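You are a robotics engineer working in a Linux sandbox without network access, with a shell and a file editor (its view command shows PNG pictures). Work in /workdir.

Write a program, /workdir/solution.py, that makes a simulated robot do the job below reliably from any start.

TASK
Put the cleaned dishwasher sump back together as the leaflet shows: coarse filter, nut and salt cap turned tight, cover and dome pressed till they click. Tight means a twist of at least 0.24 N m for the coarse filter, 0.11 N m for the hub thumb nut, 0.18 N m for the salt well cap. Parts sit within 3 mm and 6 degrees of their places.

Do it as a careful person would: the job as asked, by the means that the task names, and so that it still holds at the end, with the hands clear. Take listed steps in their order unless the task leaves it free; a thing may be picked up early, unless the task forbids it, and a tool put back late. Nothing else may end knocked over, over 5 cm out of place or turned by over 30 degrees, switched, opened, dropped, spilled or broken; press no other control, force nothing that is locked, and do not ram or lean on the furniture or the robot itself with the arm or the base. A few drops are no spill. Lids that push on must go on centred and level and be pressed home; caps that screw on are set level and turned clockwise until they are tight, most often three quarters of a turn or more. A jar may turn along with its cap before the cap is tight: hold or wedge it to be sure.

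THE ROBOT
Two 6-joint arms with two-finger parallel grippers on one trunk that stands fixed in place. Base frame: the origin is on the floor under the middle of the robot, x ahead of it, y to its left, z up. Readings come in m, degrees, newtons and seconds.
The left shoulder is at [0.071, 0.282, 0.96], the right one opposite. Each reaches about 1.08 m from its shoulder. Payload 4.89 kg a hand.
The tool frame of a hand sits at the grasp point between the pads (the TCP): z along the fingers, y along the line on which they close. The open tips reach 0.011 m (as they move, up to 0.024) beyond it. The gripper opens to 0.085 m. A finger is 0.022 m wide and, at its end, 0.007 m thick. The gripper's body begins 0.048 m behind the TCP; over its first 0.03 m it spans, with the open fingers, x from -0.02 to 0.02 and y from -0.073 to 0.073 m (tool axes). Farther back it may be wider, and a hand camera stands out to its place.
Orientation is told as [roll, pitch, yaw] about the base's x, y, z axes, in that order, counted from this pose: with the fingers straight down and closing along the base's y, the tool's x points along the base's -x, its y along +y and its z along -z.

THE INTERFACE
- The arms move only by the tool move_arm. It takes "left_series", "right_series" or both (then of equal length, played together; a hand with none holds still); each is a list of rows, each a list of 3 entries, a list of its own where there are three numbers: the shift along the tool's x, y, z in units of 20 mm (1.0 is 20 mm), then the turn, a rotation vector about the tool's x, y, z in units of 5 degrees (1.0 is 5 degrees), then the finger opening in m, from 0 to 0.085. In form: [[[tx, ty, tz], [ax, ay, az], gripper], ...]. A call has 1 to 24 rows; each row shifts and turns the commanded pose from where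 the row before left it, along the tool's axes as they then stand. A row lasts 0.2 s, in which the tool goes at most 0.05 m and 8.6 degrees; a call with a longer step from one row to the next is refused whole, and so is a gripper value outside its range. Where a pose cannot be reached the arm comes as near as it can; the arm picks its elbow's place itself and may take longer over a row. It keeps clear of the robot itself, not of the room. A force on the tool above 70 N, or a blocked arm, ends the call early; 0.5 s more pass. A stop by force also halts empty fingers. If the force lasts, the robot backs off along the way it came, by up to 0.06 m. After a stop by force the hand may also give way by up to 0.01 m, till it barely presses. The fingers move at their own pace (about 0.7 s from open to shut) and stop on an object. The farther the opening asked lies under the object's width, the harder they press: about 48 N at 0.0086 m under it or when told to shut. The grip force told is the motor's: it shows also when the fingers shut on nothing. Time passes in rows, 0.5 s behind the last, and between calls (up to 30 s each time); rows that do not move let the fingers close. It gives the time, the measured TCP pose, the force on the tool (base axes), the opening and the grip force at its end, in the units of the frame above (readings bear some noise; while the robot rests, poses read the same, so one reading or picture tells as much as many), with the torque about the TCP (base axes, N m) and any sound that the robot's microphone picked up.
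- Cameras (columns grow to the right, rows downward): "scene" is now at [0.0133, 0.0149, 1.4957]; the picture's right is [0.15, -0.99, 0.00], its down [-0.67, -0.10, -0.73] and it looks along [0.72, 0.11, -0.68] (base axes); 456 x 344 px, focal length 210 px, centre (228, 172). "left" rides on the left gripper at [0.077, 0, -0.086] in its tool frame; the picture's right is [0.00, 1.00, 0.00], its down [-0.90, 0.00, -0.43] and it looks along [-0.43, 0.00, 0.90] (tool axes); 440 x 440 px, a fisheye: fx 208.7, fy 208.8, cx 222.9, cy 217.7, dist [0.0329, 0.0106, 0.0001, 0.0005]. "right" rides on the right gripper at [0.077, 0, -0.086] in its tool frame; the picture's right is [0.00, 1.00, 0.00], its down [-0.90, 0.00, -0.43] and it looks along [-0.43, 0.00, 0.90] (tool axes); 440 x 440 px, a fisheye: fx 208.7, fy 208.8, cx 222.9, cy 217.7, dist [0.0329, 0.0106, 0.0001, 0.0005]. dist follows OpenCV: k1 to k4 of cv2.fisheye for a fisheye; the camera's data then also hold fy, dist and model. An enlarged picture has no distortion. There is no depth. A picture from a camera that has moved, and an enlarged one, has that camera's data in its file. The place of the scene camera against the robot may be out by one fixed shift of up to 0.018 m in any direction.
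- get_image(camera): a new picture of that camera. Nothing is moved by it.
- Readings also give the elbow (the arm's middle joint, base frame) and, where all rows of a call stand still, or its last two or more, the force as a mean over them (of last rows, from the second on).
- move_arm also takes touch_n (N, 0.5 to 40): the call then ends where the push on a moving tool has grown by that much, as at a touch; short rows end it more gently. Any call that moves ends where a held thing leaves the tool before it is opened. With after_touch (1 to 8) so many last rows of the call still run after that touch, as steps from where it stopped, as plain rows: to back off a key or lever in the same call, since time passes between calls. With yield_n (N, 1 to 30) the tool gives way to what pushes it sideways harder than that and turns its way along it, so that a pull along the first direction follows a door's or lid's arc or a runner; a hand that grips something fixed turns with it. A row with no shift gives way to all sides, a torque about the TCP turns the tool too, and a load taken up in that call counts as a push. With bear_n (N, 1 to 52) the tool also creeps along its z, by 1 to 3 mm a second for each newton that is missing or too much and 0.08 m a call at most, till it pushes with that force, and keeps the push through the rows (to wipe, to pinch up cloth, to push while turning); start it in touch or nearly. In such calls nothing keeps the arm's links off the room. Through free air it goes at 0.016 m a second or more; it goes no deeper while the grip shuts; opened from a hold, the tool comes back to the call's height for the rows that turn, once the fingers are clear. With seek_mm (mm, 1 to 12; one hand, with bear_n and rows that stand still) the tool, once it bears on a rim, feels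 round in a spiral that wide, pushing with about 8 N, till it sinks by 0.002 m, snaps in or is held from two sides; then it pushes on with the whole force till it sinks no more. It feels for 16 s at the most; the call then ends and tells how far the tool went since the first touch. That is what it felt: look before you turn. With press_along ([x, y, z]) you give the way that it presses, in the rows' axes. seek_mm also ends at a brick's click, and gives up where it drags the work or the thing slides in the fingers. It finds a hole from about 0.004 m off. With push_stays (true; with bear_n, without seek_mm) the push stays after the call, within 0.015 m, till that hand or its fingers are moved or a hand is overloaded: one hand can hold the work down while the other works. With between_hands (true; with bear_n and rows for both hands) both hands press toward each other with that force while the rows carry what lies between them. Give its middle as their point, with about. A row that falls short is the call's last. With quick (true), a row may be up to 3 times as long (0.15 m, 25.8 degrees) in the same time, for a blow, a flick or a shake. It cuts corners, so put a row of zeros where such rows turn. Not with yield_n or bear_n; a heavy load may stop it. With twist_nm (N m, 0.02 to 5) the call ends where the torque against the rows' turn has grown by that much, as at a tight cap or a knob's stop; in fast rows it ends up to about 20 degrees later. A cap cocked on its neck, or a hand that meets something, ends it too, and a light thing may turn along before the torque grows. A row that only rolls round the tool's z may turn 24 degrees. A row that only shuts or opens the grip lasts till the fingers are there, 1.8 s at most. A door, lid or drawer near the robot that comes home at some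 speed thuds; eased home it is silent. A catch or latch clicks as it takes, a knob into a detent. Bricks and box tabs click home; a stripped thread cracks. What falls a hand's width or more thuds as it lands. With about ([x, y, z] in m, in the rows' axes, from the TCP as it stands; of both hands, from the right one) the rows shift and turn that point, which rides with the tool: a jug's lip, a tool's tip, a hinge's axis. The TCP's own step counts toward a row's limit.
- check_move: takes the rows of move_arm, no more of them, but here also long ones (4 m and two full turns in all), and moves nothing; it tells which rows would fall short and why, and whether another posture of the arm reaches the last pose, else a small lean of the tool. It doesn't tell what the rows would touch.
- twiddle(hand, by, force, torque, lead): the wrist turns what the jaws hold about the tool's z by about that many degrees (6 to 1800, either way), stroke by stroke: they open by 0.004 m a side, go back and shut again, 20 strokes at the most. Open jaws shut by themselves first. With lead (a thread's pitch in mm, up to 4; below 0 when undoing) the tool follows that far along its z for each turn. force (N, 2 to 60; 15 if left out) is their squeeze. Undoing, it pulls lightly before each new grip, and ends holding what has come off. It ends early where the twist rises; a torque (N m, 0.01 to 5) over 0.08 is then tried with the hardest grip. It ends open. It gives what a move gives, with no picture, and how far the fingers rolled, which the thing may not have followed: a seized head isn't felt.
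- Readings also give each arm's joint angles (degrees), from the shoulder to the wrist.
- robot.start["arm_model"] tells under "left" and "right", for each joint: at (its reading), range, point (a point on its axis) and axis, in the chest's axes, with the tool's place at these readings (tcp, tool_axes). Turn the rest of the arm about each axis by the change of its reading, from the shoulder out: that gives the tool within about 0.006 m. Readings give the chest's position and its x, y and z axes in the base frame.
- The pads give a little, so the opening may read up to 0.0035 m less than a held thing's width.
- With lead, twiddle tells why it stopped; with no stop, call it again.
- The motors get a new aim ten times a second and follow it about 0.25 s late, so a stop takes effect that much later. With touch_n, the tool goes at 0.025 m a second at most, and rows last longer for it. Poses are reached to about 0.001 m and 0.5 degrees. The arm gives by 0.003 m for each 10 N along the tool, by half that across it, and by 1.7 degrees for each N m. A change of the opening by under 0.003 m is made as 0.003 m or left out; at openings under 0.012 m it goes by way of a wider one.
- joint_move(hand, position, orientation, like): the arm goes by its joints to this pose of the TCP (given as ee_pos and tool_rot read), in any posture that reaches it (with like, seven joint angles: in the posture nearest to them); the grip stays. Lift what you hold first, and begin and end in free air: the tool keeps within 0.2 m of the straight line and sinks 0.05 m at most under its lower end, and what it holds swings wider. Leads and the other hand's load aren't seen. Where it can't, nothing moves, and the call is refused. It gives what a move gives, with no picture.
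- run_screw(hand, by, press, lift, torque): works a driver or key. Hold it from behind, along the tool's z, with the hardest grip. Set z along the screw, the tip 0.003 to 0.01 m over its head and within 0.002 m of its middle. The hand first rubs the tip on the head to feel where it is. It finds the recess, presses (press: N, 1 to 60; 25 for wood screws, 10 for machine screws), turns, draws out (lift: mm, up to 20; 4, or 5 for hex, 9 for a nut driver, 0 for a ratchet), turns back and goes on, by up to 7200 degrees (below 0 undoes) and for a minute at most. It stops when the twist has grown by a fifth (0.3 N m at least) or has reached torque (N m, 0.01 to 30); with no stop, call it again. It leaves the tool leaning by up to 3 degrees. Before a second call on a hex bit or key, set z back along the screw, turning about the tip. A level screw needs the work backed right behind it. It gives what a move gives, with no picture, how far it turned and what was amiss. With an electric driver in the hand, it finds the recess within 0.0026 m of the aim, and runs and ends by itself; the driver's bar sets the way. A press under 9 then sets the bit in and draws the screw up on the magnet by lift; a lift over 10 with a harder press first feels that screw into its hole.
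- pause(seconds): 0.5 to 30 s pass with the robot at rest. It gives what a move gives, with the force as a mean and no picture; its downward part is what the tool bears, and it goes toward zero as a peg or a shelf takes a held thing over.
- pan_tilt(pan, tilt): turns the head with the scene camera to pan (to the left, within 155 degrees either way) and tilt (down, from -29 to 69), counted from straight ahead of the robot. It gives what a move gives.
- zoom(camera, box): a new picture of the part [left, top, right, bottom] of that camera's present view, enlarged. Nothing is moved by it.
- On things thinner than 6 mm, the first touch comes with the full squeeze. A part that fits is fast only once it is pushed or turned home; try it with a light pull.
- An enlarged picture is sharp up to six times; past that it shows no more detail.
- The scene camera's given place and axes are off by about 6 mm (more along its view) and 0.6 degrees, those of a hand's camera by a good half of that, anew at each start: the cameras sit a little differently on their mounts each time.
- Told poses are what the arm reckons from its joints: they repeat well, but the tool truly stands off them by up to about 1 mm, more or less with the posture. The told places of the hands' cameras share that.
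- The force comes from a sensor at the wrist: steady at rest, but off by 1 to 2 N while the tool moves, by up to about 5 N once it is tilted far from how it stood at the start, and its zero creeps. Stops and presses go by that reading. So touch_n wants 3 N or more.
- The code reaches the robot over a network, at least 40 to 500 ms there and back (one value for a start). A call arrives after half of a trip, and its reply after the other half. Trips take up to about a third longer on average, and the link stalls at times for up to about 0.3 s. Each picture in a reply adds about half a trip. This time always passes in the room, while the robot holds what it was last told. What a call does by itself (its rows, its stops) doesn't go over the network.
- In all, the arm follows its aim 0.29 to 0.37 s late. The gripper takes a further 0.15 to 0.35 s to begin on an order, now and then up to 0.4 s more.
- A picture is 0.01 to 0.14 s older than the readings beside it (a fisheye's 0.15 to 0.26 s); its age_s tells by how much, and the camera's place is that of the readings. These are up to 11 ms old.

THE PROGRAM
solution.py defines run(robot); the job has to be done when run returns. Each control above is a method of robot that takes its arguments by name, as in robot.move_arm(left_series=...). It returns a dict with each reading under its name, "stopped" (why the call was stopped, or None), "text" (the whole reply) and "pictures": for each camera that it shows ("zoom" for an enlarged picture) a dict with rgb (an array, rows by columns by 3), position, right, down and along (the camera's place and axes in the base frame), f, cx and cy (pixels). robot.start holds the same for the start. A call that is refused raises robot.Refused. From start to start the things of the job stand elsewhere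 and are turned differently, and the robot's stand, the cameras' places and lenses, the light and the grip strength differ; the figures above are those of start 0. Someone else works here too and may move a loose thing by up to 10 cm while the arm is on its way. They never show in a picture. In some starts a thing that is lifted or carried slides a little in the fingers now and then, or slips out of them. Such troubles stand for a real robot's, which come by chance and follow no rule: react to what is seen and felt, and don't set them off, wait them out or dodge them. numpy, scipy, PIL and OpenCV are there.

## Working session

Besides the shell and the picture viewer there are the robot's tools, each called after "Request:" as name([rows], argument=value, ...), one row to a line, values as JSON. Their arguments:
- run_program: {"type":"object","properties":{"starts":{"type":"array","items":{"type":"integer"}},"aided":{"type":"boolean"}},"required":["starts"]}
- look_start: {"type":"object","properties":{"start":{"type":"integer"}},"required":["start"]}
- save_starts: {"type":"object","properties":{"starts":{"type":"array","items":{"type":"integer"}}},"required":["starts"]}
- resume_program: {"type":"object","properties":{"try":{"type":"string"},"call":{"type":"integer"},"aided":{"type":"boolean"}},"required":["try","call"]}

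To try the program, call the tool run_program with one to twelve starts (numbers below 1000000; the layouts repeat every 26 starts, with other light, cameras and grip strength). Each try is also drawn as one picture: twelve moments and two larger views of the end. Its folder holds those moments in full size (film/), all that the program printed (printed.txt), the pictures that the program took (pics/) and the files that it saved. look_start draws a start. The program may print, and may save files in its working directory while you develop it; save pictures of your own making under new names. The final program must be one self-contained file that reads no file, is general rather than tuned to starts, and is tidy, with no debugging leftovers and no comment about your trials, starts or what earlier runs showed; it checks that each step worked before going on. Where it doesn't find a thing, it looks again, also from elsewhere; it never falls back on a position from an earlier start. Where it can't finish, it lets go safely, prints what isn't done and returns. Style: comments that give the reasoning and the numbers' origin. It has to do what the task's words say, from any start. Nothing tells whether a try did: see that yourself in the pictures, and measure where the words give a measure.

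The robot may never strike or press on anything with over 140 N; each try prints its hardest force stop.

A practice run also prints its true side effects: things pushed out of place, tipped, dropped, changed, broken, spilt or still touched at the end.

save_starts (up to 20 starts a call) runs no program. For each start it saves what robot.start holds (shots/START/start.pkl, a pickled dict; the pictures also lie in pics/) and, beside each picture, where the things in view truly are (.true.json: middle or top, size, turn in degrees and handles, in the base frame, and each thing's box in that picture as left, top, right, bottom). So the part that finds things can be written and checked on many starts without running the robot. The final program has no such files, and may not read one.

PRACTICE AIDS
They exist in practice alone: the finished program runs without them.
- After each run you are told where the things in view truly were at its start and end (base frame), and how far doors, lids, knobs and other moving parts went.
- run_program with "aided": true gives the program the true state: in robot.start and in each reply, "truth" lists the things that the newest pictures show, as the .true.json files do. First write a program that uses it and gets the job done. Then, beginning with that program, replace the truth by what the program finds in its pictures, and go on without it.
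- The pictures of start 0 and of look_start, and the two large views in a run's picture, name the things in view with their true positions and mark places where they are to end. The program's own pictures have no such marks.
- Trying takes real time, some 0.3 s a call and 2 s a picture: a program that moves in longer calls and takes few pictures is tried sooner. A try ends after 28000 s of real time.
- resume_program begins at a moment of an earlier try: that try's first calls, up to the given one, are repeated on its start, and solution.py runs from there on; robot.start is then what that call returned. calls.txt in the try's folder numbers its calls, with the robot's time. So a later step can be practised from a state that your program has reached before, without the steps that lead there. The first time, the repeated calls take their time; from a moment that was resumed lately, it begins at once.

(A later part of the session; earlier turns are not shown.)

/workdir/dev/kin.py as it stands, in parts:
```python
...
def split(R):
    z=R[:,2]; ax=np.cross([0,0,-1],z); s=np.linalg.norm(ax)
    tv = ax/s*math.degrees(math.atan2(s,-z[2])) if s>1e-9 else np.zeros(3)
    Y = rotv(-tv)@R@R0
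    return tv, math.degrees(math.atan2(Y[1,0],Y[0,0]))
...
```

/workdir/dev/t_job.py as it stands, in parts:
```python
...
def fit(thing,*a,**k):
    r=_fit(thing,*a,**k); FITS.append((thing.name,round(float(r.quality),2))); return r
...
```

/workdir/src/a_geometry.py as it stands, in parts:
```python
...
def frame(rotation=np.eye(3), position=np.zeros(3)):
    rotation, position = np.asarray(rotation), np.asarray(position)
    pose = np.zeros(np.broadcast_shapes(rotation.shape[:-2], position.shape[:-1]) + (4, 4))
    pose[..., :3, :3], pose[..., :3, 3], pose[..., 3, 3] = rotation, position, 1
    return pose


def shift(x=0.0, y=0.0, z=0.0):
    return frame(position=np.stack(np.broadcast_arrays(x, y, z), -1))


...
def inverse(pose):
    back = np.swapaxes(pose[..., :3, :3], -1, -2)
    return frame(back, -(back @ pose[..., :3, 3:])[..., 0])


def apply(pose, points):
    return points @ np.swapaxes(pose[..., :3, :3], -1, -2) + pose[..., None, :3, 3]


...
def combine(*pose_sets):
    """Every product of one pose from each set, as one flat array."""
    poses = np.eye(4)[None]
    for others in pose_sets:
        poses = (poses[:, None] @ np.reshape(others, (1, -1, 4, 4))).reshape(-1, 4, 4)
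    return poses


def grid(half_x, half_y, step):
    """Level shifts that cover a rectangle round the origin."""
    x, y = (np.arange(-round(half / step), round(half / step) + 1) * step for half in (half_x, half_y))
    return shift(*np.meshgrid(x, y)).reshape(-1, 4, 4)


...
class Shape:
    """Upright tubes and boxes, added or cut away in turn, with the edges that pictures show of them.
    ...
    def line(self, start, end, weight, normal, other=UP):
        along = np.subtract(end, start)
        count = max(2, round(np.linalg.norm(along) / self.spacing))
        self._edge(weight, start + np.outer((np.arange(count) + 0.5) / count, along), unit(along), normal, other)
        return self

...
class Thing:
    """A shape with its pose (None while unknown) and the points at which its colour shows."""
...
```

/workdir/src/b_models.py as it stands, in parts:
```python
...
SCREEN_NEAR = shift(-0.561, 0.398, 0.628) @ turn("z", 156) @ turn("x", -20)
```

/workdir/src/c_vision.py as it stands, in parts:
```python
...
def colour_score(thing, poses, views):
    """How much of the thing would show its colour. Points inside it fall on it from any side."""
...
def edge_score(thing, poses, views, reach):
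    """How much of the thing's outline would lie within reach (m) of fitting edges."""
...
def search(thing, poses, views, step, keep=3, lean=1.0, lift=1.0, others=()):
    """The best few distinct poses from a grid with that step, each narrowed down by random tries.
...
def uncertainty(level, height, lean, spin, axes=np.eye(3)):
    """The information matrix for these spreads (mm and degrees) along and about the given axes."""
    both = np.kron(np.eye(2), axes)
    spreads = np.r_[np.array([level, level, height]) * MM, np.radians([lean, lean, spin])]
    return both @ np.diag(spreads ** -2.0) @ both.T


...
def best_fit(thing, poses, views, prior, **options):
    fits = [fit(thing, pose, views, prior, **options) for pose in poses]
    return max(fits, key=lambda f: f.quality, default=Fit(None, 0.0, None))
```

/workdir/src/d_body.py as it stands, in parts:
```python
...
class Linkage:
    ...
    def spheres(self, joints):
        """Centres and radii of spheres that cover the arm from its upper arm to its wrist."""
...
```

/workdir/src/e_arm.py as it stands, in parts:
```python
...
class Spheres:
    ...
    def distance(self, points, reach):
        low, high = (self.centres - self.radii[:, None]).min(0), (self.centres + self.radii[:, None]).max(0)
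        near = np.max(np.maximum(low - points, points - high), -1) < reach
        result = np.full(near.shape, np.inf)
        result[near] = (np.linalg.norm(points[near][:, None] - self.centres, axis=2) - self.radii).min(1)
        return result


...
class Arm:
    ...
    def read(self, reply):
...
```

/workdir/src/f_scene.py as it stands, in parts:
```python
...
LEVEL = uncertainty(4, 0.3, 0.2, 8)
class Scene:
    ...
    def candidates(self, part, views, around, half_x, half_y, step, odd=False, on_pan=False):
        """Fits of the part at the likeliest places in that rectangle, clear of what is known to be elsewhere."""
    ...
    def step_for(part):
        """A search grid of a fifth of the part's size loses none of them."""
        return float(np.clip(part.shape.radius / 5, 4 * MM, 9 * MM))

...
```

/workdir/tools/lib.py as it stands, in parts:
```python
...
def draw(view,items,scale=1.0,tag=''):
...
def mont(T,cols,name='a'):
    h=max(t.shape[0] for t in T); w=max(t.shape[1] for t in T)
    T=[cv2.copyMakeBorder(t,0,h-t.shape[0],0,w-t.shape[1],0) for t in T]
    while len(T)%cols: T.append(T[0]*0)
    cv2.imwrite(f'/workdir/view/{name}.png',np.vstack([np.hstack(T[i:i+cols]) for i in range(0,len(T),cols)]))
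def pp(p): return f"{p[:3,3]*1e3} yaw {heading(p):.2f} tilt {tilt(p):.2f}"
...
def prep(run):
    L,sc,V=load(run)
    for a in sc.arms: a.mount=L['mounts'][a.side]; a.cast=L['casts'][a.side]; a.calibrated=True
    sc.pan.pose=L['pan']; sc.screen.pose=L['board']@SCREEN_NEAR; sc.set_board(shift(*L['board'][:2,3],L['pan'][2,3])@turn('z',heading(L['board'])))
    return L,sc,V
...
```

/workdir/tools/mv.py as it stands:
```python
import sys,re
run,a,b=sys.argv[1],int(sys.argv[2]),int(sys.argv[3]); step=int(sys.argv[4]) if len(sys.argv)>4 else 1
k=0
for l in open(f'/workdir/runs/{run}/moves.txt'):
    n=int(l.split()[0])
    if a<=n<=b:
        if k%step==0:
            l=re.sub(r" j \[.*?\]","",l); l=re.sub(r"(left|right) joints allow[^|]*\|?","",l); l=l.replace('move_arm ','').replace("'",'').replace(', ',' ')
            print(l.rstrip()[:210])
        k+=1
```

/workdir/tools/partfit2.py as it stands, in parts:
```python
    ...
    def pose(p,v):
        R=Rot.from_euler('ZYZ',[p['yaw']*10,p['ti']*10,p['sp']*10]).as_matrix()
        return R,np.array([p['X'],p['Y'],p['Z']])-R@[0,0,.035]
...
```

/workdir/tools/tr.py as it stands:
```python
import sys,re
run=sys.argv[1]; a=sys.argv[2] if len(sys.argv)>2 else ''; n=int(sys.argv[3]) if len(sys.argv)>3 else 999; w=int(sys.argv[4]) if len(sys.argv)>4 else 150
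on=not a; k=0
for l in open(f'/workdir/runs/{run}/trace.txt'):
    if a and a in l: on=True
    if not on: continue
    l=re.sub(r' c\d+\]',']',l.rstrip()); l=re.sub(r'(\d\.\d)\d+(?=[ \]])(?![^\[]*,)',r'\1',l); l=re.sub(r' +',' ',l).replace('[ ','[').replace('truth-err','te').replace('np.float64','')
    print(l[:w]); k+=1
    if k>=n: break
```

```bash
cd /workdir && python3 tools/mv.py 025_start0 69 86 | cut -c1-200; python3 tools/mv.py 025_start0 181 183;  python3 tools/mv.py 025_start0 737 748 | cut -c1-140; python3 tools/mv.py 025_start0 800 815| cut -c1-170
```

```text
70 left 2 {} pos [0.9431 0.0029 0.8728] rot [0.1 -23.9 -18.9] F [-0.6 -2.8 -0.2] M [0.38 -0.04 0.17] gap 0.0115 23.9
71 left 8 {touch_n: 5.0} pos [0.9431 0.0032 0.8349] rot [0.3 -24.3 -19.0] F [0.2 -3.1 0.7] M [0.42 0.11 0.18] gap 0.0115 23.6
72 left 12 {touch_n: 5.0} pos [0.9429 0.0029 0.8208] rot [0.3 -24.2 -19.0] F [0.2 -3.0 -1.5] M [0.44 0.15 0.17] gap 0.0115 24.0 stopped in row 9 (left hand): the force on the tool changed by as much a
73 left 7 {} pos [0.9435 0.003 0.8739] rot [0.3 -24.3 -19.0] F [0.7 -2.4 -0.5] M [0.32 0.09 0.11] gap 0.0115 23.9
75 left 2 {} pos [0.9435 0.003 0.874] rot [0.3 -24.3 -19.0] F [0.6 -2.5 -0.2] M [0.33 0.1 0.11] gap 0.0115 23.9
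77 left 2 {} pos [0.9434 0.004 0.8729] rot [-0.2 -24.1 -18.7] F [0.5 -3.9 0.0] M [0.51 0.09 0.21] gap 0.0115 24.0
78 left 2 {} pos [0.9424 0.0039 0.8732] rot [-0.2 -24.1 -18.7] F [0.4 -3.1 0.0] M [0.42 0.08 0.17] gap 0.0115 23.8
79 left 2 {} pos [0.9437 0.003 0.8733] rot [-0.2 -24.1 -18.7] F [0.1 -3.0 0.7] M [0.42 0.1 0.17] gap 0.0115 24.0
80 left 2 {} pos [0.9425 0.0038 0.8731] rot [-0.2 -24.1 -18.7] F [0.0 -3.1 0.8] M [0.43 0.08 0.18] gap 0.0115 24.2
81 left 8 {touch_n: 5.0} pos [0.9431 0.0041 0.8344] rot [0.1 -24.5 -18.8] F [0.5 -3.1 0.2] M [0.42 0.12 0.19] gap 0.0115 23.6
82 left 12 {touch_n: 5.0} pos [0.9435 0.0037 0.8223] rot [0.2 -24.4 -18.8] F [1.2 -4.4 1.0] M [0.52 0.14 0.25] gap 0.0115 23.6 stopped in row 9 (left hand): the force on the tool changed by as much as
83 left 3 {seek_mm: 4 bear_n: 8} pos [0.942 0.0034 0.8152] rot [0.8 -24.6 -19.6] F [0.6 -2.0 0.1] M [0.43 -0.01 0.19] gap 0.0115 23.7 stopped in row 3 (left hand): it sank and bears again or is held f
84 left 3 {touch_n: 5.0} pos [0.9421 0.0036 0.8151] rot [0.6 -24.6 -19.5] F [0.4 -2.9 0.8] M [0.39 0.04 0.18] gap 0.0115 23.7 stopped in row 3 (left hand): the force on the tool changed by as much as 
85 left 5 {} pos [0.9421 0.0036 0.8157] rot [0.6 -24.6 -19.5] F [0.5 -2.5 1.2] M [0.37 -0.01 0.19] gap 0.0211 0.1
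86 left 4 {} pos [0.9418 0.0033 0.825] rot [0.6 -24.6 -19.5] F [0.8 -3.7 0.6] M [0.49 0.17 0.19] gap 0.0211 0.0
181 left 2 {} pos [0.9467 0.0165 0.866] rot [0.1 23.8 176.3] F [0.2 -2.9 -0.5] M [0.38 0.06 0.17] gap 0.0118 25.0
182 left 3 {touch_n: 5.0} pos [0.9469 0.0173 0.8524] rot [0.0 24.3 175.7] F [0.5 -4.8 -0.9] M [0.62 0.08 0.3] gap 0.0118 25.7
183 left 8 {touch_n: 5.0} pos [0.9462 0.0173 0.8447] rot [-0.5 24.2 176.0] F [0.0 -3.2 -1.2] M [0.42 0.01 0.19] gap 0.0118 24.9 stopped in row 7 (left hand): the force on the tool changed by as much as was aske
737 left 2 {} pos [0.7212 0.1279 0.7779] rot [0.1 -0.2 -66.0] F [0.1 -0.6 -0.3] M [0.1 0.06 0.03] gap 0.05 0.1
738 left 2 {} pos [0.72 0.1291 0.7781] rot [0.1 -0.2 -66.0] F [0.8 -0.4 -0.8] M [0.09 0.14 0.03] gap 0.05 0.0
739 left 5 {} pos [0.72 0.1291 0.7783] rot [0.0 -0.2 -66.0] F [0.8 -0.3 1.9] M [0.08 0.2 0.03] gap 0.0396 18.7
740 left 4 {} pos [0.7209 0.1291 0.7873] rot [0.1 -0.2 -66.0] F [1.2 -0.3 -1.2] M [0.05 0.19 0.01] gap 0.0396 18.1
741 left 8 {} pos [0.7208 0.1272 0.8612] rot [-0.1 0.4 -66.0] F [0.7 -0.4 -2.2] M [0.08 0.12 0.02] gap 0.0396 18.3
742 left 10 {} pos [0.8626 0.0914 0.9192] rot [-0.1 0.0 -70.0] F [0.5 -1.0 -1.2] M [0.16 0.08 0.03] gap 0.0396 18.4
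744 left 2 {} pos [0.8626 0.0914 0.9192] rot [-0.1 0.0 -70.0] F [0.6 -1.4 -1.2] M [0.2 0.1 0.03] gap 0.0396 19.5
746 left 10 {} pos [0.721 0.1285 0.8602] rot [-0.1 -0.2 -66.4] F [0.0 -1.3 -1.3] M [0.2 0.02 0.03] gap 0.0396 18.7
747 left 2 {} pos [0.721 0.1285 0.8603] rot [-0.1 -0.2 -66.4] F [0.4 -1.4 -1.5] M [0.22 0.09 0.03] gap 0.0396 18.3
800 left 2 {} pos [0.72 0.1259 0.7768] rot [0.7 -5.4 -47.9] F [0.3 -1.2 -0.1] M [0.2 0.08 0.05] gap 0.05 0.1
801 left 2 {} pos [0.7213 0.1261 0.778] rot [0.7 -5.4 -47.8] F [-0.4 -1.5 -0.1] M [0.23 -0.01 0.05] gap 0.05 0.1
802 left 5 {} pos [0.7212 0.126 0.7781] rot [0.7 -5.4 -47.9] F [-0.1 -1.7 -0.1] M [0.24 0.02 0.05] gap 0.0396 17.9
803 left 4 {} pos [0.72 0.1257 0.7871] rot [1.1 -5.6 -47.4] F [0.6 -1.6 -2.6] M [0.25 0.11 0.02] gap 0.0396 17.4
804 left 8 {} pos [0.7203 0.1272 0.8626] rot [0.9 -6.0 -47.9] F [0.3 -1.7 -1.6] M [0.25 0.07 0.03] gap 0.0392 17.4
805 left 10 {} pos [0.8562 0.0897 0.9241] rot [-1.0 0.3 -69.9] F [-10.1 -2.6 11.2] M [0.02 0.82 0.04] gap 0.04 20.6
807 left 2 {} pos [0.8562 0.0897 0.924] rot [-1.0 0.4 -69.9] F [-10.4 -2.6 11.1] M [0.02 0.81 0.04] gap 0.04 20.8
809 left 14 {} pos [0.854 0.1008 0.9266] rot [-1.0 -39.3 -71.1] F [-3.4 -2.1 5.8] M [0.33 0.19 0.08] gap 0.0359 2.0 stopped in row 9 (left hand): the held thing left the 
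810 left 6 {} pos [0.8504 0.1051 0.92] rot [2.1 -63.1 -74.2] F [-10.4 -8.1 16.7] M [0.48 0.65 -0.04] gap 0.0374 6.5
811 left 2 {} pos [0.8522 0.1065 0.9211] rot [1.5 -63.0 -73.1] F [-14.0 -8.4 22.9] M [0.21 0.79 -0.14] gap 0.0377 8.7
812 left 2 {} pos [0.8525 0.105 0.9203] rot [0.9 -63.4 -72.8] F [-19.3 -10.8 30.2] M [0.11 1.03 -0.19] gap 0.0385 12.3
813 left 3 {touch_n: 5.0} pos [0.8525 0.1041 0.9208] rot [0.2 -63.8 -72.7] F [-4.8 -6.8 9.7] M [0.57 0.38 0.12] gap 0.0363 2.8 stopped in row 3 (left hand): the force on 
814 left 2 {} pos [0.8511 0.1032 0.9193] rot [-0.2 -64.1 -72.4] F [-7.9 -7.8 12.6] M [0.4 0.47 0.06] gap 0.0366 5.0
```

```bash
cd /workdir && cat > tools/sv.py <<'E'
# show views: sv.py RUN part i j k ...   (draws the part where the program thought it was)
exec(open('/workdir/tools/lib.py').read())
L,sc,V=prep(sys.argv[1]); T=[]
names=sys.argv[2].split(',')
idx=[int(a) for a in sys.argv[3:]]
for i in idx:
    v=V[i]; d=v.d; items=[]
    for p in sc.parts:
        if any(n in p.name for n in names if n):
            items.append((p, d['pose']@d['in_hand'] if d['held']==p.name else d['parts'][p.name][0]))
    if 'pan' in names: items.append((sc.pan,d['pan']))
    T.append(draw(v,items,(360 if len(idx)>4 else 500)/max(v.rgb.shape[:2]),f"{i} {d['tag']}"))
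mont(T,3 if len(idx)>4 else 2)
E
python3 tools/sv.py 025_start0 spray 152 153 154 160 166 167
```

```text
(no output)
```

View /workdir/view/a.png

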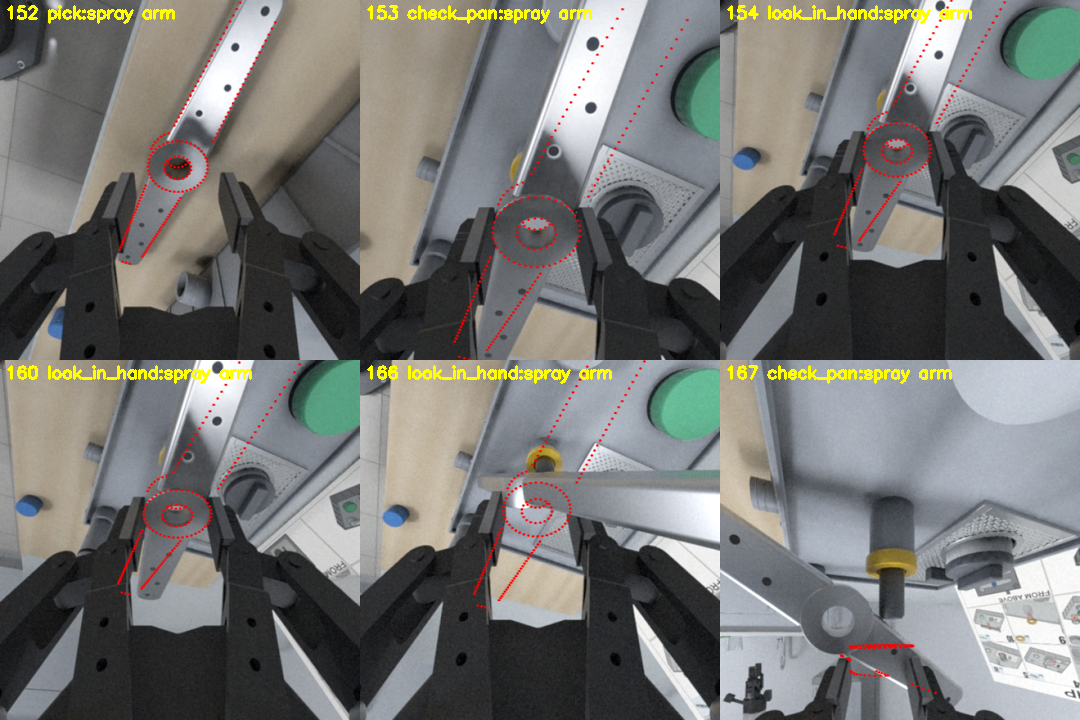

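```bash
cd /workdir && cat > tools/k3.py <<'E'
exec(open('/workdir/tools/lib.py').read())
L,sc,V=prep(sys.argv[1]); T=[]
for i in map(int,sys.argv[2:]):
    v=V[i]; pan=V[i+1].d['pan']
    T.append(draw(v,[(sc.pan,pan)],1.2,f"{i} {v.d['tag']}"))
mont(T,2)
E
python3 tools/k3.py 025_start0 144 118 34 132
```

```text
(no output)
```

View /workdir/view/a.png

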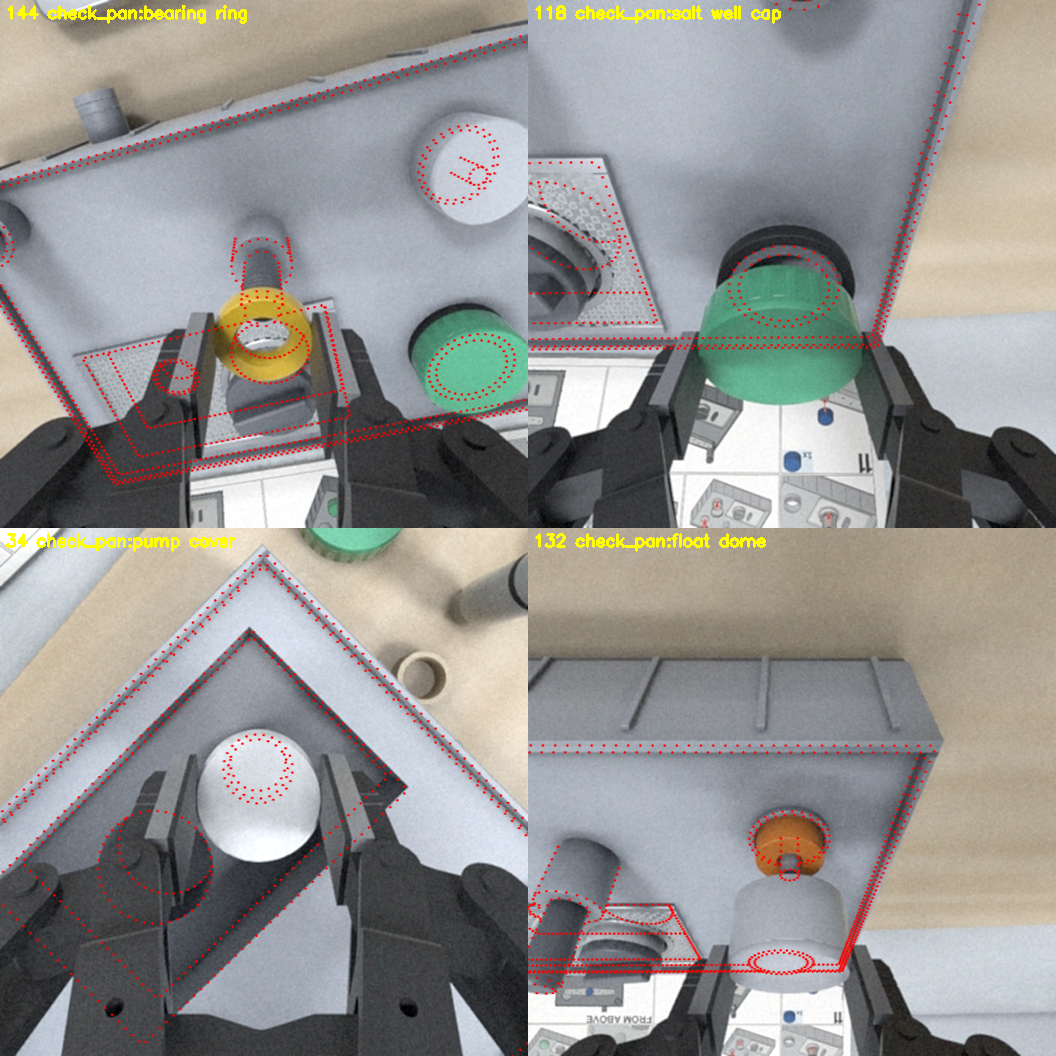

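```bash
cd /workdir && cat > tools/ins.py <<'E'
import re,sys,glob,collections
R=collections.defaultdict(list)
for f in sorted(glob.glob(f'/workdir/runs/{sys.argv[1]}*/trace.txt')):
    s=f.split('start')[1].split('/')[0]; part=None; seat=False; cur=None
    for l in open(f):
        if '=====' in l: part=l.split('===== ')[1].strip()
        if '] carry' in l:
            seat=l.rstrip().endswith('seat'); cur=[s+':'] if seat else None
            if seat: R[part].append(cur)
        if 'inspect' in l:
            m=re.search(r'above (\S+) deg (\S+)',l)
            if cur and m: cur.append(f'>{m[1]}')
            cur=None
        if 'lowered' in l and cur is not None: cur.append(re.search(r'short (\S+)',l)[1])
        if 'TROUBLE' in l and cur is not None: cur.append('!')
for p,v in R.items(): print(p,' | '.join(' '.join(c) for c in v))
E
python3 tools/ins.py 025; python3 tools/tr.py 025_start7 "===== check" 16 210; python3 tools/mv.py 025_start7 54 58 | cut -c1-260; grep -E "^(55|56|127|128) " runs/025_start7/moves.txt | cut -c1-420
```

```text
check valve 0: 5.8 7.2 -0.0 >0.4 | 4: 0.4 >0.3 | 5: -0.1 >0.3 | 7: ! | 7: 8.2 9.0 -0.2 >0.3 | 8: 8.0 8.8 -0.1 >0.4 | 9: ! | 9: ! ! | 9: 0.7 >-0.0
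pump cover 0: 2.6 >2.4 | 4: 2.2 >2.3 | 5: 2.1 >2.7 | 8: 2.5 >3.1 | 9: 2.2 >1.9
sump sieve 0: 3.8 -0.1 >-0.7 | 4: -0.4 >-0.4 | 5: 5.7 ! >31.8 | 5: ! >4.7 | 5: ! >-4.6 | 5: ! ! | 7: -0.2 >-0.6 | 8: 6.2 2.8 -0.4 >-1.2 | 9: -0.2 >-0.8
fine filter 0: 0.3 >0.1 | 4: 0.1 >-0.1 | 5: 75.6 74.6 64.5 ! 0.6 | 5: 75.4 ! 0.2 | 5: 75.8 75.2 63.4 64.0 60.5 ! 0.5 | 5: 61.4 ! 0.1 | 5: 61.4 ! 0.2 ! | 7: 1.1 >0.3 | 8: 1.9 >-0.2 | 9: 0.3 >-0.0
coarse filter 0: 3.8 >3.2 | 4: 4.0 >3.6 | 5: 46.9 47.1 45.3 46.1 44.4 ! 0.5 | 5: 45.5 49.8 44.2 44.7 42.1 ! | 7: 4.6 >4.0 | 8: 34.0 4.4 >2.9 | 8: ! >37.3 | 8: ! !
feed pipe 0: -0.2 >-0.3 | 4: -0.5 >0.2 | 7: -0.1 >0.6 | 8: 18.7 0.6 >0.3
salt seal 0: 16.0 >10.9 | 4: ! | 4: ! | 4: ! | 4: ! | 4: ! ! | 8: ! | 8: ! | 8: ! | 8: ! | 8: ! !
float 0: 0.2 >0.2 | 4: 0.3 >0.5 | 8: 0.7 >0.6
salt well cap 0: 14.6 14.3 5.9 >5.9 | 4: 7.5 >5.7 | 8: 10.5 7.1 >6.6
float dome 0: 1.3 >1.2 | 4: 0.9 >1.2 | 8: 2.0 >2.2
bearing ring 0: 30.0 -0.9 >-0.5 | 4: -0.6 >0.1 | 8: ! | 8: 0.2 >0.4
spray arm 0: ! ! | 0: ! 0.6 | 0: 47.9 ! >46.8 | 4: 1.8 >1.3 | 4: ! ! >18.1 | 4: ! ! >0.4 | 4: ! ! >43.3 | 8: 28.7 30.4 1.1 >1.2 | 8: 30.5 23.1 0.6 >0.0 | 8: 28.5 29.0 -0.7 >0.9
hub thumb nut 4: 13.6 13.6 12.5 12.8 12.4 ! | 8: ! | 8: 13.5 12.9 4.6 >0.5 | 8: !
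[51 125s v23] ===== check valve
[55 163s v25] inspect check valve True [748.1 271.6 748.3] yaw 8.5 tilt 0.0 te [0.1 -1.3 -0.0] ttilt 0 [0.78, 0.77, 0.77, 0.7]
[55 163s v25] carry left 2.0 pitch 8 w11 c1.8 tipz 16.2 seat
[56 171s v25] TROUBLE the left arm did not get through (stopped in row 10 (left hand): the arm was blocked (forearm on something outside); the commanded pose is now the measured one)
[60 178s v27] inspect check valve True [747.9 271.8 748.1] yaw 8.5 tilt 0.0 te [-0.0 -1.1 -0.2] ttilt 0 [0.73, 0.72, 0.72, 0.73, 0.73, 0.72, 0.72, 0.73, 0.71, 0.72, 0.72, 0.7]
[60 178s v27] carry left 2.0 pitch 8 w11 c1.8 tipz 16.2 seat
[70 203s v28] picked, corrected by [-0.2 0.9 0.0] gap 0.0 25.3 [0.7]
[72 205s v29] pan True [836.0 30.5 747.9] yaw -89.3 tilt 0.0 [0.32, 0.32, 0.56, 0.46, 0.3]
[74 207s v30] in hand [-0.0 0.0 -0.1] [-0.0 0.1 -0. ] te [-0.9 0.1 -1.3] ttilt 0 [0.74, 0.74, 0.75, 0.8]
[77 214s v30] lowered, short 8.2 F [0.3 0.3 -2.4]
[79 216s v31] pan True [835.5 30.1 747.9] yaw -89.3 tilt 0.0 [0.38, 0.48, 0.56, 0.27, 0.1]
[81 218s v32] in hand [0.3 -0.1 0.0] [-0.0 0.2 -0. ] te [-1.3 0.1 -0.5] ttilt 0 [0.74, 0.74, 0.79, 0.7]
[84 224s v32] lowered, short 9.0 F [-0.1 0.8 -2.3]
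[86 229s v32] lowered, short -0.2 F [-0.6 0.6 0.7]
[93 241s v34] inspect check valve True [788.1 114.6 774.2] yaw -14.3 tilt 0.8 te [-0.9 -0.4 -0.1] ttilt 0 beside 0.7 above 0.3 deg 0.8 [0.76, 0.73, 0.79, 0.7]
[93 241s v34] ===== pump cover
54 left 13 {} pos [0.7486 0.3673 0.8625] rot [-2.1 42.9 87.4] F [-1.4 -3.4 0.1] M [0.39 -0.17 0.12] gap 0.0851 0.0
56 left 19 {} pos [0.7426 0.3115 0.8619] rot [-10.8 18.3 32.4] F [-0.6 -1.4 0.3] M [0.2 -0.1 -0.01] gap 0.0211 0.1 stopped in row 10 (left hand): the arm was blocked (forearm on something outside); the commande
57 left 10 {} pos [0.7565 0.2699 0.8655] rot [3.6 -6.5 43.0] F [-0.5 1.2 0.1] M [-0.19 -0.07 -0.01] gap 0.0211 0.1   hardest press of base trunk or arm so far: 50 N | stops so far: 1
56 move_arm left 19 {} pos [0.7426, 0.3115, 0.8619] rot [-10.8, 18.3, 32.4] j [-8.3, 38.6, 0.0, 79.2, 105.4, 72.7, 23.9] F [-0.6, -1.4, 0.3] M [0.2, -0.1, -0.01] gap 0.0211 0.1 stopped in row 10 (left hand): the arm was blocked (forearm on something outside); the commanded pose is now the measured one left joints allow a turn about the tool's z of: [200.0, -150.0] | the left forearm leant on something, up to 57 N | h
128 move_arm left 11 {} pos [0.7105, 0.3996, 0.8594] rot [8.6, 15.0, 1.8] j [-6.4, 37.5, 0.0, 80.1, 103.3, 99.8, -4.5] F [-1.1, 1.2, -1.2] M [-0.15, -0.1, 0.04] gap 0.0207 0.1 stopped in row 5 (left hand): the arm was blocked; the commanded pose is now the measured one left joints allow a turn about the tool's z of: [170.0, -180.0] | the left forearm leant on something, up to 28 N | hardest press of base, trunk or ar
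```

```bash
cd /workdir && for s in 0 4 5 7 8 9; do grep -h "screen" runs/025_start$s/trace.txt | cut -c1-120; grep -c leant runs/025_start$s/moves.txt; done; grep -h leant runs/025_start[04589]/moves.txt | sed 's/pos.* j / j /; s/ F \[.*gap/ gap/' | cut -c1-250 | head; python3 - <<'E'
exec(open('/workdir/tools/lib.py').read())
L,sc,V=prep('025_start7'); print(pp(L['board']))
import re
l=[x for x in open('/workdir/runs/025_start7/trace.txt') if 'screen' in x][0]
p=np.array([float(x) for x in re.search(r'screen \[(.*?)\]',l)[1].split()])*1e-3
sc.screen.pose=frame((L['board']@SCREEN_NEAR)[:3,:3],apply(L['board'],p[None])[0]); print(pp(sc.screen.pose))
a=sc.arms[1]
for j in ([-8.3,38.6,79.2,105.4,72.7,23.9],[-6.4,37.5,80.1,103.3,99.8,-4.5]):
    c,r=a.linkage.spheres(np.array([j])); d=sc.screen.distance(c,1)-r; print(d[0]*1e3); print(c[0][5], apply(inverse(sc.screen.pose),c[0])[d[0].argmin()])
T=[draw(v,[(sc.screen,sc.screen.pose)],0.8,i) for i,v in enumerate(V) if 'screen' in v.d['tag']]
mont(T,3)
E
```

```text
[22 57s v11 c17] screen [-561.13  401.36  628.  ] yaw 156.0 tilt 20.0
0
[21 52s v11 c16] screen [-561.46  397.11  628.  ] yaw 156.0 tilt 20.0
0
[27 79s v12 c18] screen [-557.93  377.56  628.  ] yaw 156.0 tilt 20.0
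0
[23 60s v11 c17] screen [-560.98  388.75  628.  ] yaw 156.0 tilt 20.0
5
[25 64s v11 c16] screen [-562.99  396.53  628.  ] yaw 156.0 tilt 20.0
0
[25 60s v12 c18] screen [-559.27  393.91  628.  ] yaw 156.0 tilt 20.0
0
[820.46  30.63 747.95] yaw 0.11 tilt 0.00
[ 258.74  418.31 1375.95] yaw 156.11 tilt 20.00
[264.57 180.2  106.74  25.2   31.67  84.77  53.96  85.92 120.96 157.61 188.62 219.87 251.28 282.81 314.41 346.09 377.81 411.73 414.35 428.37 401.59 512.83 530.92]
[0.34 0.31 1.29] [-0.04 -0.03 -0.1 ]
[265.99 182.15 108.33  16.9   27.67  86.25  45.62  77.4  112.38 149.01 180.03 211.28 242.71 274.24 305.86 337.55 369.28 403.1  406.94 422.06 394.56 510.07 521.84]
[0.33 0.3  1.3 ] [-0.04 -0.02 -0.09]
```

View /workdir/view/a.png

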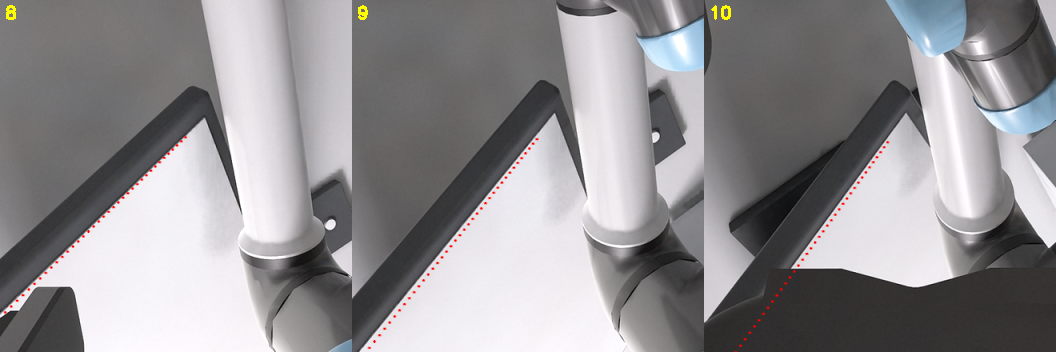

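```bash
cd /workdir && cat > tools/k4.py <<'E'
exec(open('/workdir/tools/lib.py').read())
T=[]
for s in (0,4,5,7,8,9):
    L,sc,V=prep(f'025_start{s}'); vs=[v for v in V if 'screen' in v.d['tag']]
    S=sc.screen
    g=search(S,combine(grid(0.05,0.06,0.006),S.pose),vs,0.006,lean=0,lift=0); g=[frame(S.pose[:3,:3],x[:3,3]) for x in g]
    f=best_fit(S,g,vs,uncertainty(10,0.1,0.05,0.05),widths=(4,3,2,2,1.5,1.5,1,1))
    t=Thing('',Shape(spacing=4).line((0,0,3),(0,0,300),1,(0,1,0)).line((3,0,0),(200,0,0),1,(0,1,0)))
    h=fit(t,f.pose,vs,uncertainty(10,10,0.05,0.05),widths=(6,5,4,3,2,2,1.5,1.5,1,1))
    print(s,len(vs),round(f.quality,2),(inverse(L['board'])@f.pose)[:3,3]*1e3,round(h.quality,2),(inverse(L['board'])@h.pose)[:3,3]*1e3,'board',pp(L['board']))
    T.append(draw(vs[0],[(t,f.pose)],0.8,s))
mont(T,3)
E
python3 tools/k4.py; grep -E "^(5[5-8]|12[7-9]|130) " runs/025_start7/moves.txt | sed 's/pos.* j / j /; s/ F \[.*gap [0-9. ]*/ /; s/left joints allow[^|]*|//' | cut -c1-300
```

```text
0 3 0.8 [-559.99  400.91  628.  ] 0.68 [-559.4   399.73  627.19] board [869.03 128.54 749.25] yaw -0.06 tilt 0.00
4 3 0.82 [-557.92  400.17  628.  ] 0.22 [-558.48  400.45  629.5 ] board [818.61 127.93 749.27] yaw 0.01 tilt 0.00
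5 3 0.75 [-559.09  380.05  628.  ] 0.68 [-558.7   380.05  628.37] board [866.24  96.31 748.43] yaw -0.15 tilt 0.00
7 3 0.8 [-562.43  398.68  628.  ] 0.76 [-562.38  397.7   627.03] board [820.46  30.63 747.95] yaw 0.11 tilt 0.00
8 3 0.82 [-560.6   402.15  628.  ] 0.75 [-561.25  402.76  627.98] board [819.38  29.72 749.4 ] yaw 0.03 tilt 0.00
9 3 0.8 [-561.43  395.72  628.  ] 0.52 [-561.76  396.3   627.64] board [868.93 129.81 749.89] yaw -0.04 tilt 0.00
56 move_arm left 19 {}  j [-8.3, 38.6, 0.0, 79.2, 105.4, 72.7, 23.9] stopped in row 10 (left hand): the arm was blocked (forearm on something outside); the commanded pose is now the measured one  the left forearm leant on something, up to 57 N | hardest press of base, trunk or arm so far: 50 N | sto
57 move_arm left 10 {}  j [3.8, 37.3, 0.0, 82.6, 121.8, 97.2, 46.9]  hardest press of base, trunk or arm so far: 50 N | stops so far: 1
128 move_arm left 11 {}  j [-6.4, 37.5, 0.0, 80.1, 103.3, 99.8, -4.5] stopped in row 5 (left hand): the arm was blocked; the commanded pose is now the measured one  the left forearm leant on something, up to 28 N | hardest press of base, trunk or arm so far: 50 N | stops so far: 2 | stopped in row 5
129 move_arm left 11 {}  j [-16.1, 45.2, 0.0, 65.0, 83.4, 79.8, -32.5]  the left forearm leant on something, up to 11 N | hardest press of base, trunk or arm so far: 50 N | stops so far: 2<string>:182: RuntimeWarning: invalid value encountered in add
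```

View /workdir/view/a.png

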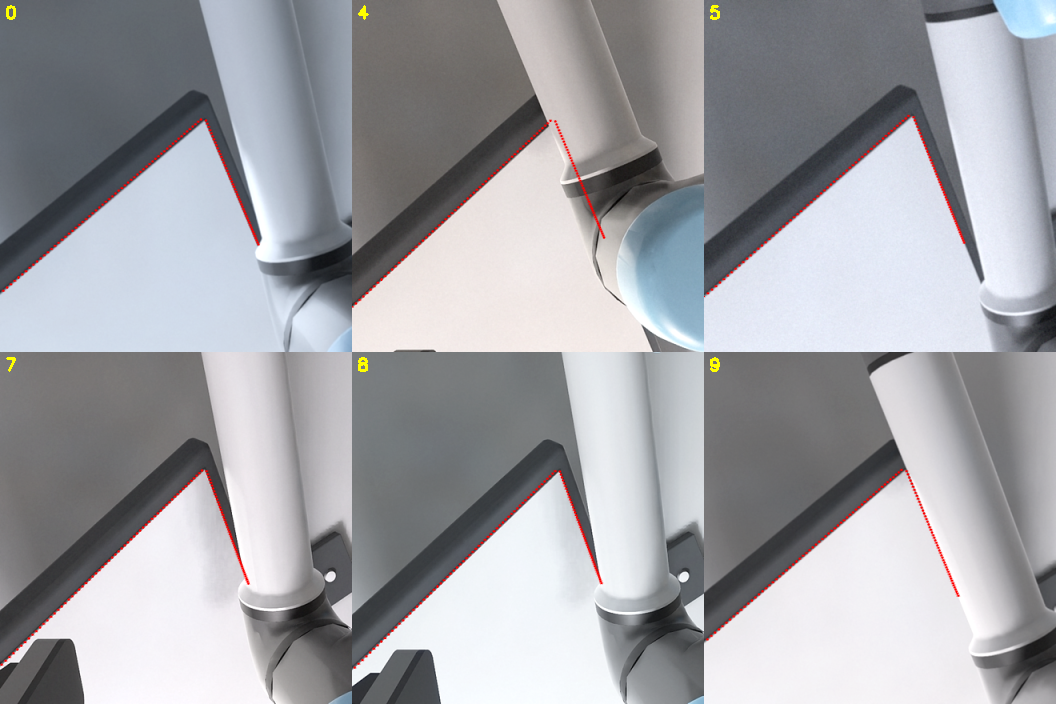

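```bash
cd /workdir && cat > tools/k5.py <<'E'
exec(open('/workdir/tools/lib.py').read())
import re
for s,rel in ((7,(-562.4,398,627.5)),(8,(-561,402.5,628)),(0,(-559.7,400,628)),(4,(-558,400,628)),(5,(-559,380,628)),(9,(-561.5,396,628))):
    L,sc,V=prep(f'025_start{s}'); a=sc.arms[1]
    sc.screen.pose=frame((L['board']@SCREEN_NEAR)[:3,:3],apply(L['board'],np.array([rel])*1e-3)[0])
    rows=[]
    for l in open(f'/workdir/runs/025_start{s}/moves.txt'):
        if ' left ' in l[:24]:
            j=np.delete(np.array(eval(re.search(r' j (\[.*?\])',l)[1])),2)
            c,r=a.linkage.spheres(j[None]); d=(sc.screen.distance(c,1)-r)[0]
            rows.append((round(d.min()*1e3,1),int(d.argmin()),l.split()[0],'leant' in l,j[:3],(apply(inverse(sc.screen.pose),c[0])[d.argmin()]*1e3).round()))
    print('start',s)
    for r in sorted(rows,key=lambda r:r[0])[:40:13]+[r for r in rows if r[3]]: print('  ',*r)
E
python3 tools/k5.py
```

```text
start 7
   14.4 3 126 False [ 0.8 37.4 80.9] [-59.  10. -79.]
   36.6 3 132 False [-11.3  40.3  75.6] [ -46.  -38. -111.]
   58.1 3 62 False [ 1.5 43.4 77.4] [ -92.   11. -110.]
   80.6 3 104 False [-6.  46.6 73.7] [ -89.  -23. -140.]
   23.7 3 56 True [-8.3 38.6 79.2] [-45. -25. -98.]
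   15.6 3 128 True [-6.4 37.5 80.1] [-45. -17. -89.]
   75.4 3 129 True [-16.1  45.2  65. ] [ -52.  -63. -146.]
   15.9 3 131 True [-11.5  37.1  71.8] [-30. -34. -94.]
   15.9 3 142 True [-11.5  37.1  71.9] [-30. -34. -94.]
start 8
   15.9 3 43 False [-13.1  36.8  60.1] [-25. -34. -94.]
   33.8 3 180 False [12.4 36.7 62. ] [-72.  61. -59.]
   47.4 3 156 False [-8.5 41.9 81.3] [ -62.  -25. -117.]
   60.3 3 307 False [10.4 41.7 70.6] [-98.  55. -86.]
start 0
   12.3 3 158 False [-18.3  30.3 102.7] [ 27.  69. -29.]
   29.8 3 92 False [-14.1  41.2  72.5] [-35.  58. -83.]
   36.2 4 269 False [-35.1  44.1  78.1] [ -28.   23. -111.]
   43.4 7 217 False [ -9.   24.1 101.2] [ -4.  94. -36.]
start 4
   15.0 7 170 False [-15.8  21.6 105.7] [-18.  63. -42.]
   33.9 3 179 False [ -5.7  26.8 106.5] [-26.  91.  -7.]
   37.8 3 50 False [-3.9 29.6 94.9] [-45.  91. -18.]
   63.6 3 139 False [-10.2  43.   81.4] [-99.  50. -95.]
start 5
   13.3 4 93 False [-28.5  39.7  82.5] [-17.  13. -91.]
   17.1 4 721 False [-30.7  40.1  86.5] [-12.   4. -96.]
   18.1 3 464 False [-0.3 32.4 81.8] [ -3.  74. -35.]
   18.6 6 419 False [-0.2 30.6 85.5] [-19.  70. -44.]
start 9
   16.0 3 147 False [-17.7  39.1  76. ] [-15.  46. -77.]
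   31.3 3 44 False [-8.3 35.1 70. ] [-22.  85. -44.]
   42.3 3 143 False [-17.9  44.9  79.6] [ -38.   35. -111.]
   55.7 3 223 False [-6.3 42.5 78.4] [-63.  83. -81.]
```

```bash
cd /workdir && grep -E "^(54|12[67]|13[012]|14[0-3]) " runs/025_start7/moves.txt | sed 's/ F \[.*gap [0-9. ]*/ /; s/left joints allow[^|]*|\?//; s/hardest.*//; s/move_arm //' | cut -c1-250; ls runs/025_start7/film; python3 - <<'E'
import cv2,glob,numpy as np
f=sorted(glob.glob('/workdir/runs/025_start7/film/*'))
T=[cv2.imread(f[i]) for i in (3,5)]
print(T[0].shape)
cv2.imwrite('/workdir/view/a.png',np.hstack([cv2.resize(t,None,fx=540/t.shape[1],fy=540/t.shape[1]) for t in T]))
E
```

```text
54 left 13 {} pos [0.7486, 0.3673, 0.8625] rot [-2.1, 42.9, 87.4] j [-20.4, 38.6, 0.0, 86.0, 107.1, 50.1, 61.5] 
126 left 12 {} pos [0.7163, 0.3715, 0.8743] rot [24.3, 8.4, 6.2] j [0.8, 37.4, 0.0, 80.9, 106.8, 113.1, 7.5]  
131 left 8 {} pos [0.6585, 0.4137, 0.9139] rot [-0.2, 31.7, 7.2] j [-11.5, 37.1, 0.0, 71.8, 77.2, 92.1, -3.6]  the left forearm leant on something, up to 31 N | 
132 left 12 {'touch_n': 4} pos [0.6587, 0.4119, 0.8542] rot [-0.2, 31.7, 7.2] j [-11.3, 40.3, 0.0, 75.6, 84.3, 92.0, -3.5]  
140 left 5 {} pos [0.6593, 0.4131, 0.8293] rot [0.4, 31.7, 8.0] j [-11.4, 41.9, 0.0, 76.8, 87.1, 92.2, -2.8]  
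141 left 4 {} pos [0.6584, 0.4135, 0.8406] rot [0.4, 31.7, 7.5] j [-11.3, 41.1, 0.0, 76.4, 85.9, 92.4, -3.2]  
142 left 8 {} pos [0.6578, 0.4138, 0.9133] rot [-0.2, 31.8, 7.2] j [-11.5, 37.1, 0.0, 71.9, 77.3, 92.1, -3.6]  the left forearm leant on something, up to 5 N | 
143 left 15 {} pos [0.7932, 0.0524, 0.9137] rot [-0.3, 32.0, 45.6] j [9.6, 60.7, 0.0, 31.6, 72.9, 64.0, 50.8]  
00_0s.png
01_33s.png
02_60s.png
03_86s.png
04_110s.png
05_171s.png
06_209s.png
07_275s.png
08_344s.png
09_434s.png
10_514s.png
11_639s.png
(400, 640, 3)
```

View /workdir/view/a.png

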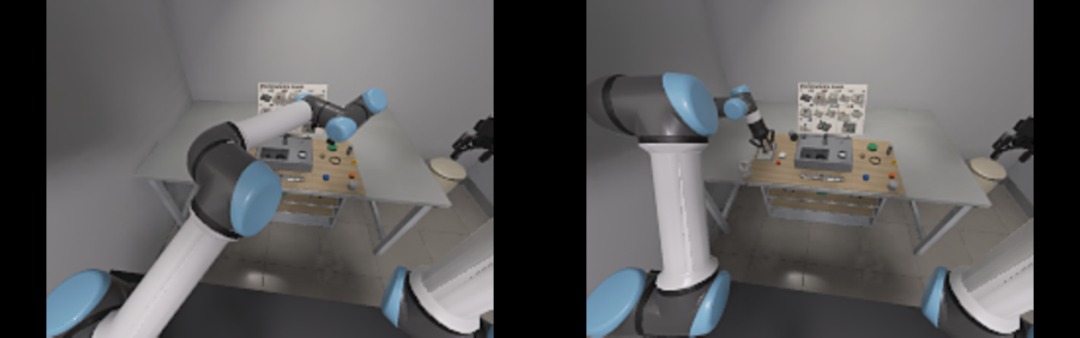

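```bash
cd /workdir && for s in 0 4 5 7 8 9; do grep -h found runs/025_start$s/trace.txt | python3 -c "
import sys,re,numpy as np
for l in sys.stdin:
    m=re.search(r'found (.*?) (\[|None)',l); e=re.search(r'truth-err \[(.*?)\]',l)
    if not m: continue
    if m[2]=='None' or (e and np.linalg.norm([float(x) for x in e[1].split()])>3): print($s,re.sub(' +',' ',l.strip())[:170])
"; done; python3 tools/tr.py 025_start7 "===== pump" 4 250; grep "found holder" runs/025_start*/trace.txt | cut -c1-120;  python3 tools/tr.py 025_start7 "===== salt seal" 8 200
```

```text
0 [47 110s v22 c49] found pump cover [688.6 460.92 754.11] yaw -4.9 tilt 5.2 truth-err [ 0.57 -1.77 4.83] ttilt 0
0 [47 110s v22 c49] found holder None
4 [49 115s v23 c49] found spray arm [668.41 128.03 746.67] yaw 90.0 tilt 4.3 truth-err [-1.04 -1.87 -2.85] ttilt 0
5 [57 151s v25 c51] found spray arm [693.65 48.11 747.03] yaw 78.8 tilt 5.6 truth-err [-1.74 -0.29 -2.5 ] ttilt 0
7 [51 125s v23 c51] found pump cover [657.38 404.49 749.46] yaw 22.5 tilt 7.7 truth-err [-151.58 139.48 0.14] ttilt 0
7 [51 125s v23 c51] found coarse filter [1015.18 247.45 764.16] yaw -157.4 tilt 83.6 truth-err [ 3.52 -0.65 -4.98] ttilt 83
7 [51 125s v23 c51] found salt seal [652.57 415.05 747.94] yaw 4.2 tilt 0.0 truth-err [-180.43 667.05 -1.06] ttilt 0
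7 [51 125s v23 c51] found float dome [ 650.3 -313.34 744.84] yaw 8.3 tilt 2.8 truth-err [-0.18 -1.86 -3.53] ttilt 0
7 [51 125s v23 c51] found hub thumb nut [ 699.09 -189.46 761.81] yaw -73.0 tilt 17.1 truth-err [ 2.06 -1.15 12.41] ttilt 0
8 [54 128s v23 c49] found feed pipe [ 964.04 -179.82 751.76] yaw -7.5 tilt 0.3 truth-err [-1.08 -0.65 2.86] ttilt 0
8 [54 128s v23 c49] found float [ 922.13 -165. 753.04] yaw -5.3 tilt 1.8 truth-err [-0.71 -0.81 3.89] ttilt 0
8 [54 128s v23 c49] found float dome [ 864.08 -340.57 751.9 ] yaw 3.9 tilt 2.1 truth-err [-0.38 -0.27 3.54] ttilt 0
8 [54 128s v23 c49] found spray arm [676.6 73.64 746.26] yaw 90.7 tilt 4.1 truth-err [-0.88 -0.48 -3.26] ttilt 0
8 [54 128s v23 c49] found hub thumb nut [ 664.86 -202.24 752.17] yaw -0.9 tilt 1.4 truth-err [ 0.07 -0.32 3.16] ttilt 0
9 [53 124s v24 c50] found coarse filter [730.81 398.95 766.57] yaw 131.4 tilt 84.9 truth-err [ 0.88 0.87 -3.36] ttilt 83
[93 241s v34] ===== pump cover
[97 249s v36] inspect pump cover True [654.5 416.5 770.6] yaw -22.5 tilt 99.8 te [-148.5 148.4 12.3] ttilt 0 [0.23, 0.44, 0.43, 0.35, 0.32, 0.28, 0.26, 0.22, 0.48, 0.41, 0.44, 0.49, 0.35, 0.3]
[97 249s v36] TROUBLE no grasp brings the pump cover to its seat
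[98 275s v36] TROUBLE the right camera gets no free view
runs/025_start0/trace.txt:[47 110s v22 c49]   found holder None 
runs/025_start4/trace.txt:[49 115s v23 c49]   found holder [859.8  -86.21 749.22] yaw 1.3 tilt 0.0 
runs/025_start5/trace.txt:[57 151s v25 c51]   found holder [ 906.32 -117.67  748.08] yaw -1.5 tilt 0.0 
runs/025_start7/trace.txt:[51 125s v23 c51]   found holder [ 859.82 -186.42  747.85] yaw 11.2 tilt 0.0 
runs/025_start8/trace.txt:[54 128s v23 c49]   found holder [ 860.37 -185.44  749.5 ] yaw 3.2 tilt 0.0 
runs/025_start9/trace.txt:[53 124s v24 c50]   found holder [909.86 -85.18 749.52] yaw 5.3 tilt 0.0 
[266 629s v73] ===== salt seal
[266 629s v73] TROUBLE the right camera gets no free view
[268 638s v73] TROUBLE the left camera gets no free view
[268 638s v73] TROUBLE the right camera gets no free view
[268 638s v73] Traceback (most recent call last):
 File "solution.py", line 2037, in run
 try: job.install(p)
 ~~~~~~~~~~~^^^
```

```bash
cd /workdir && cat > tools/k6.py <<'E'
exec(open('/workdir/tools/lib.py').read())
L,sc,V=prep('025_start7'); vs=[v for v in V if v.d['tag'].startswith('survey')][:6]
T=[draw(v,[],0.8,i) for i,v in enumerate(vs)]
mont(T,3)
tr=vs[-1].d['truth']
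for name in ('pump cover','salt seal'):
    p=[p for p in sc.parts if p.name==name][0]
    pose=shift(*tr[name]['centre'][:2],sc.board.pose[2,3])
    g=search(p,combine(grid(.004,.004,.002),pose),vs,0.003,keep=1,lean=.3,lift=.3)
    print(name,[ (round(fit(p,x,vs,LEVEL).quality,2), x[:3,3]*1e3) for x in g],colour_score(p,pose[None],vs),edge_score(p,pose[None],vs,0.003))
    for f in sc.candidates(p,vs,sc.board.pose,0.23,0.47,sc.step_for(p)): print('   ',round(f.quality,2),pp(f.pose))
E
python3 tools/k6.py
```

```text
pump cover [(np.float64(0.47), array([811.76, 263.21, 748.06]))] [1.] [0.88]
    0.44 [812.15 263.7  747.96] yaw -1.38 tilt 0.01
    0.22 [ 653.46 -314.37  747.96] yaw 14.14 tilt 0.00
    0.24 [ 652.96 -311.76  747.96] yaw 19.04 tilt 0.02
    0.6 [670.67  28.99 747.98] yaw -20.93 tilt 0.02
    0.61 [670.63  28.98 747.98] yaw 7.02 tilt 0.02
    0.45 [676.71 126.2  751.82] yaw 7.39 tilt 11.60
salt seal [(np.float64(0.58), array([ 833.3 , -251.7 ,  748.36]))] [0.89] [0.97]
    0.48 [1003.92  234.75  747.95] yaw 2.16 tilt 0.01
    0.33 [645.09 427.46 747.97] yaw 11.02 tilt 0.02
    0.28 [ 586.6  -289.96  738.94] yaw 3.01 tilt 0.01
    0.25 [587.65 233.03 738.93] yaw -4.91 tilt 0.02
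    0.21 [715.36 456.65 738.93] yaw 8.14 tilt 0.01
    0.19 [588.94 282.98 738.82] yaw 0.84 tilt 8.41
```

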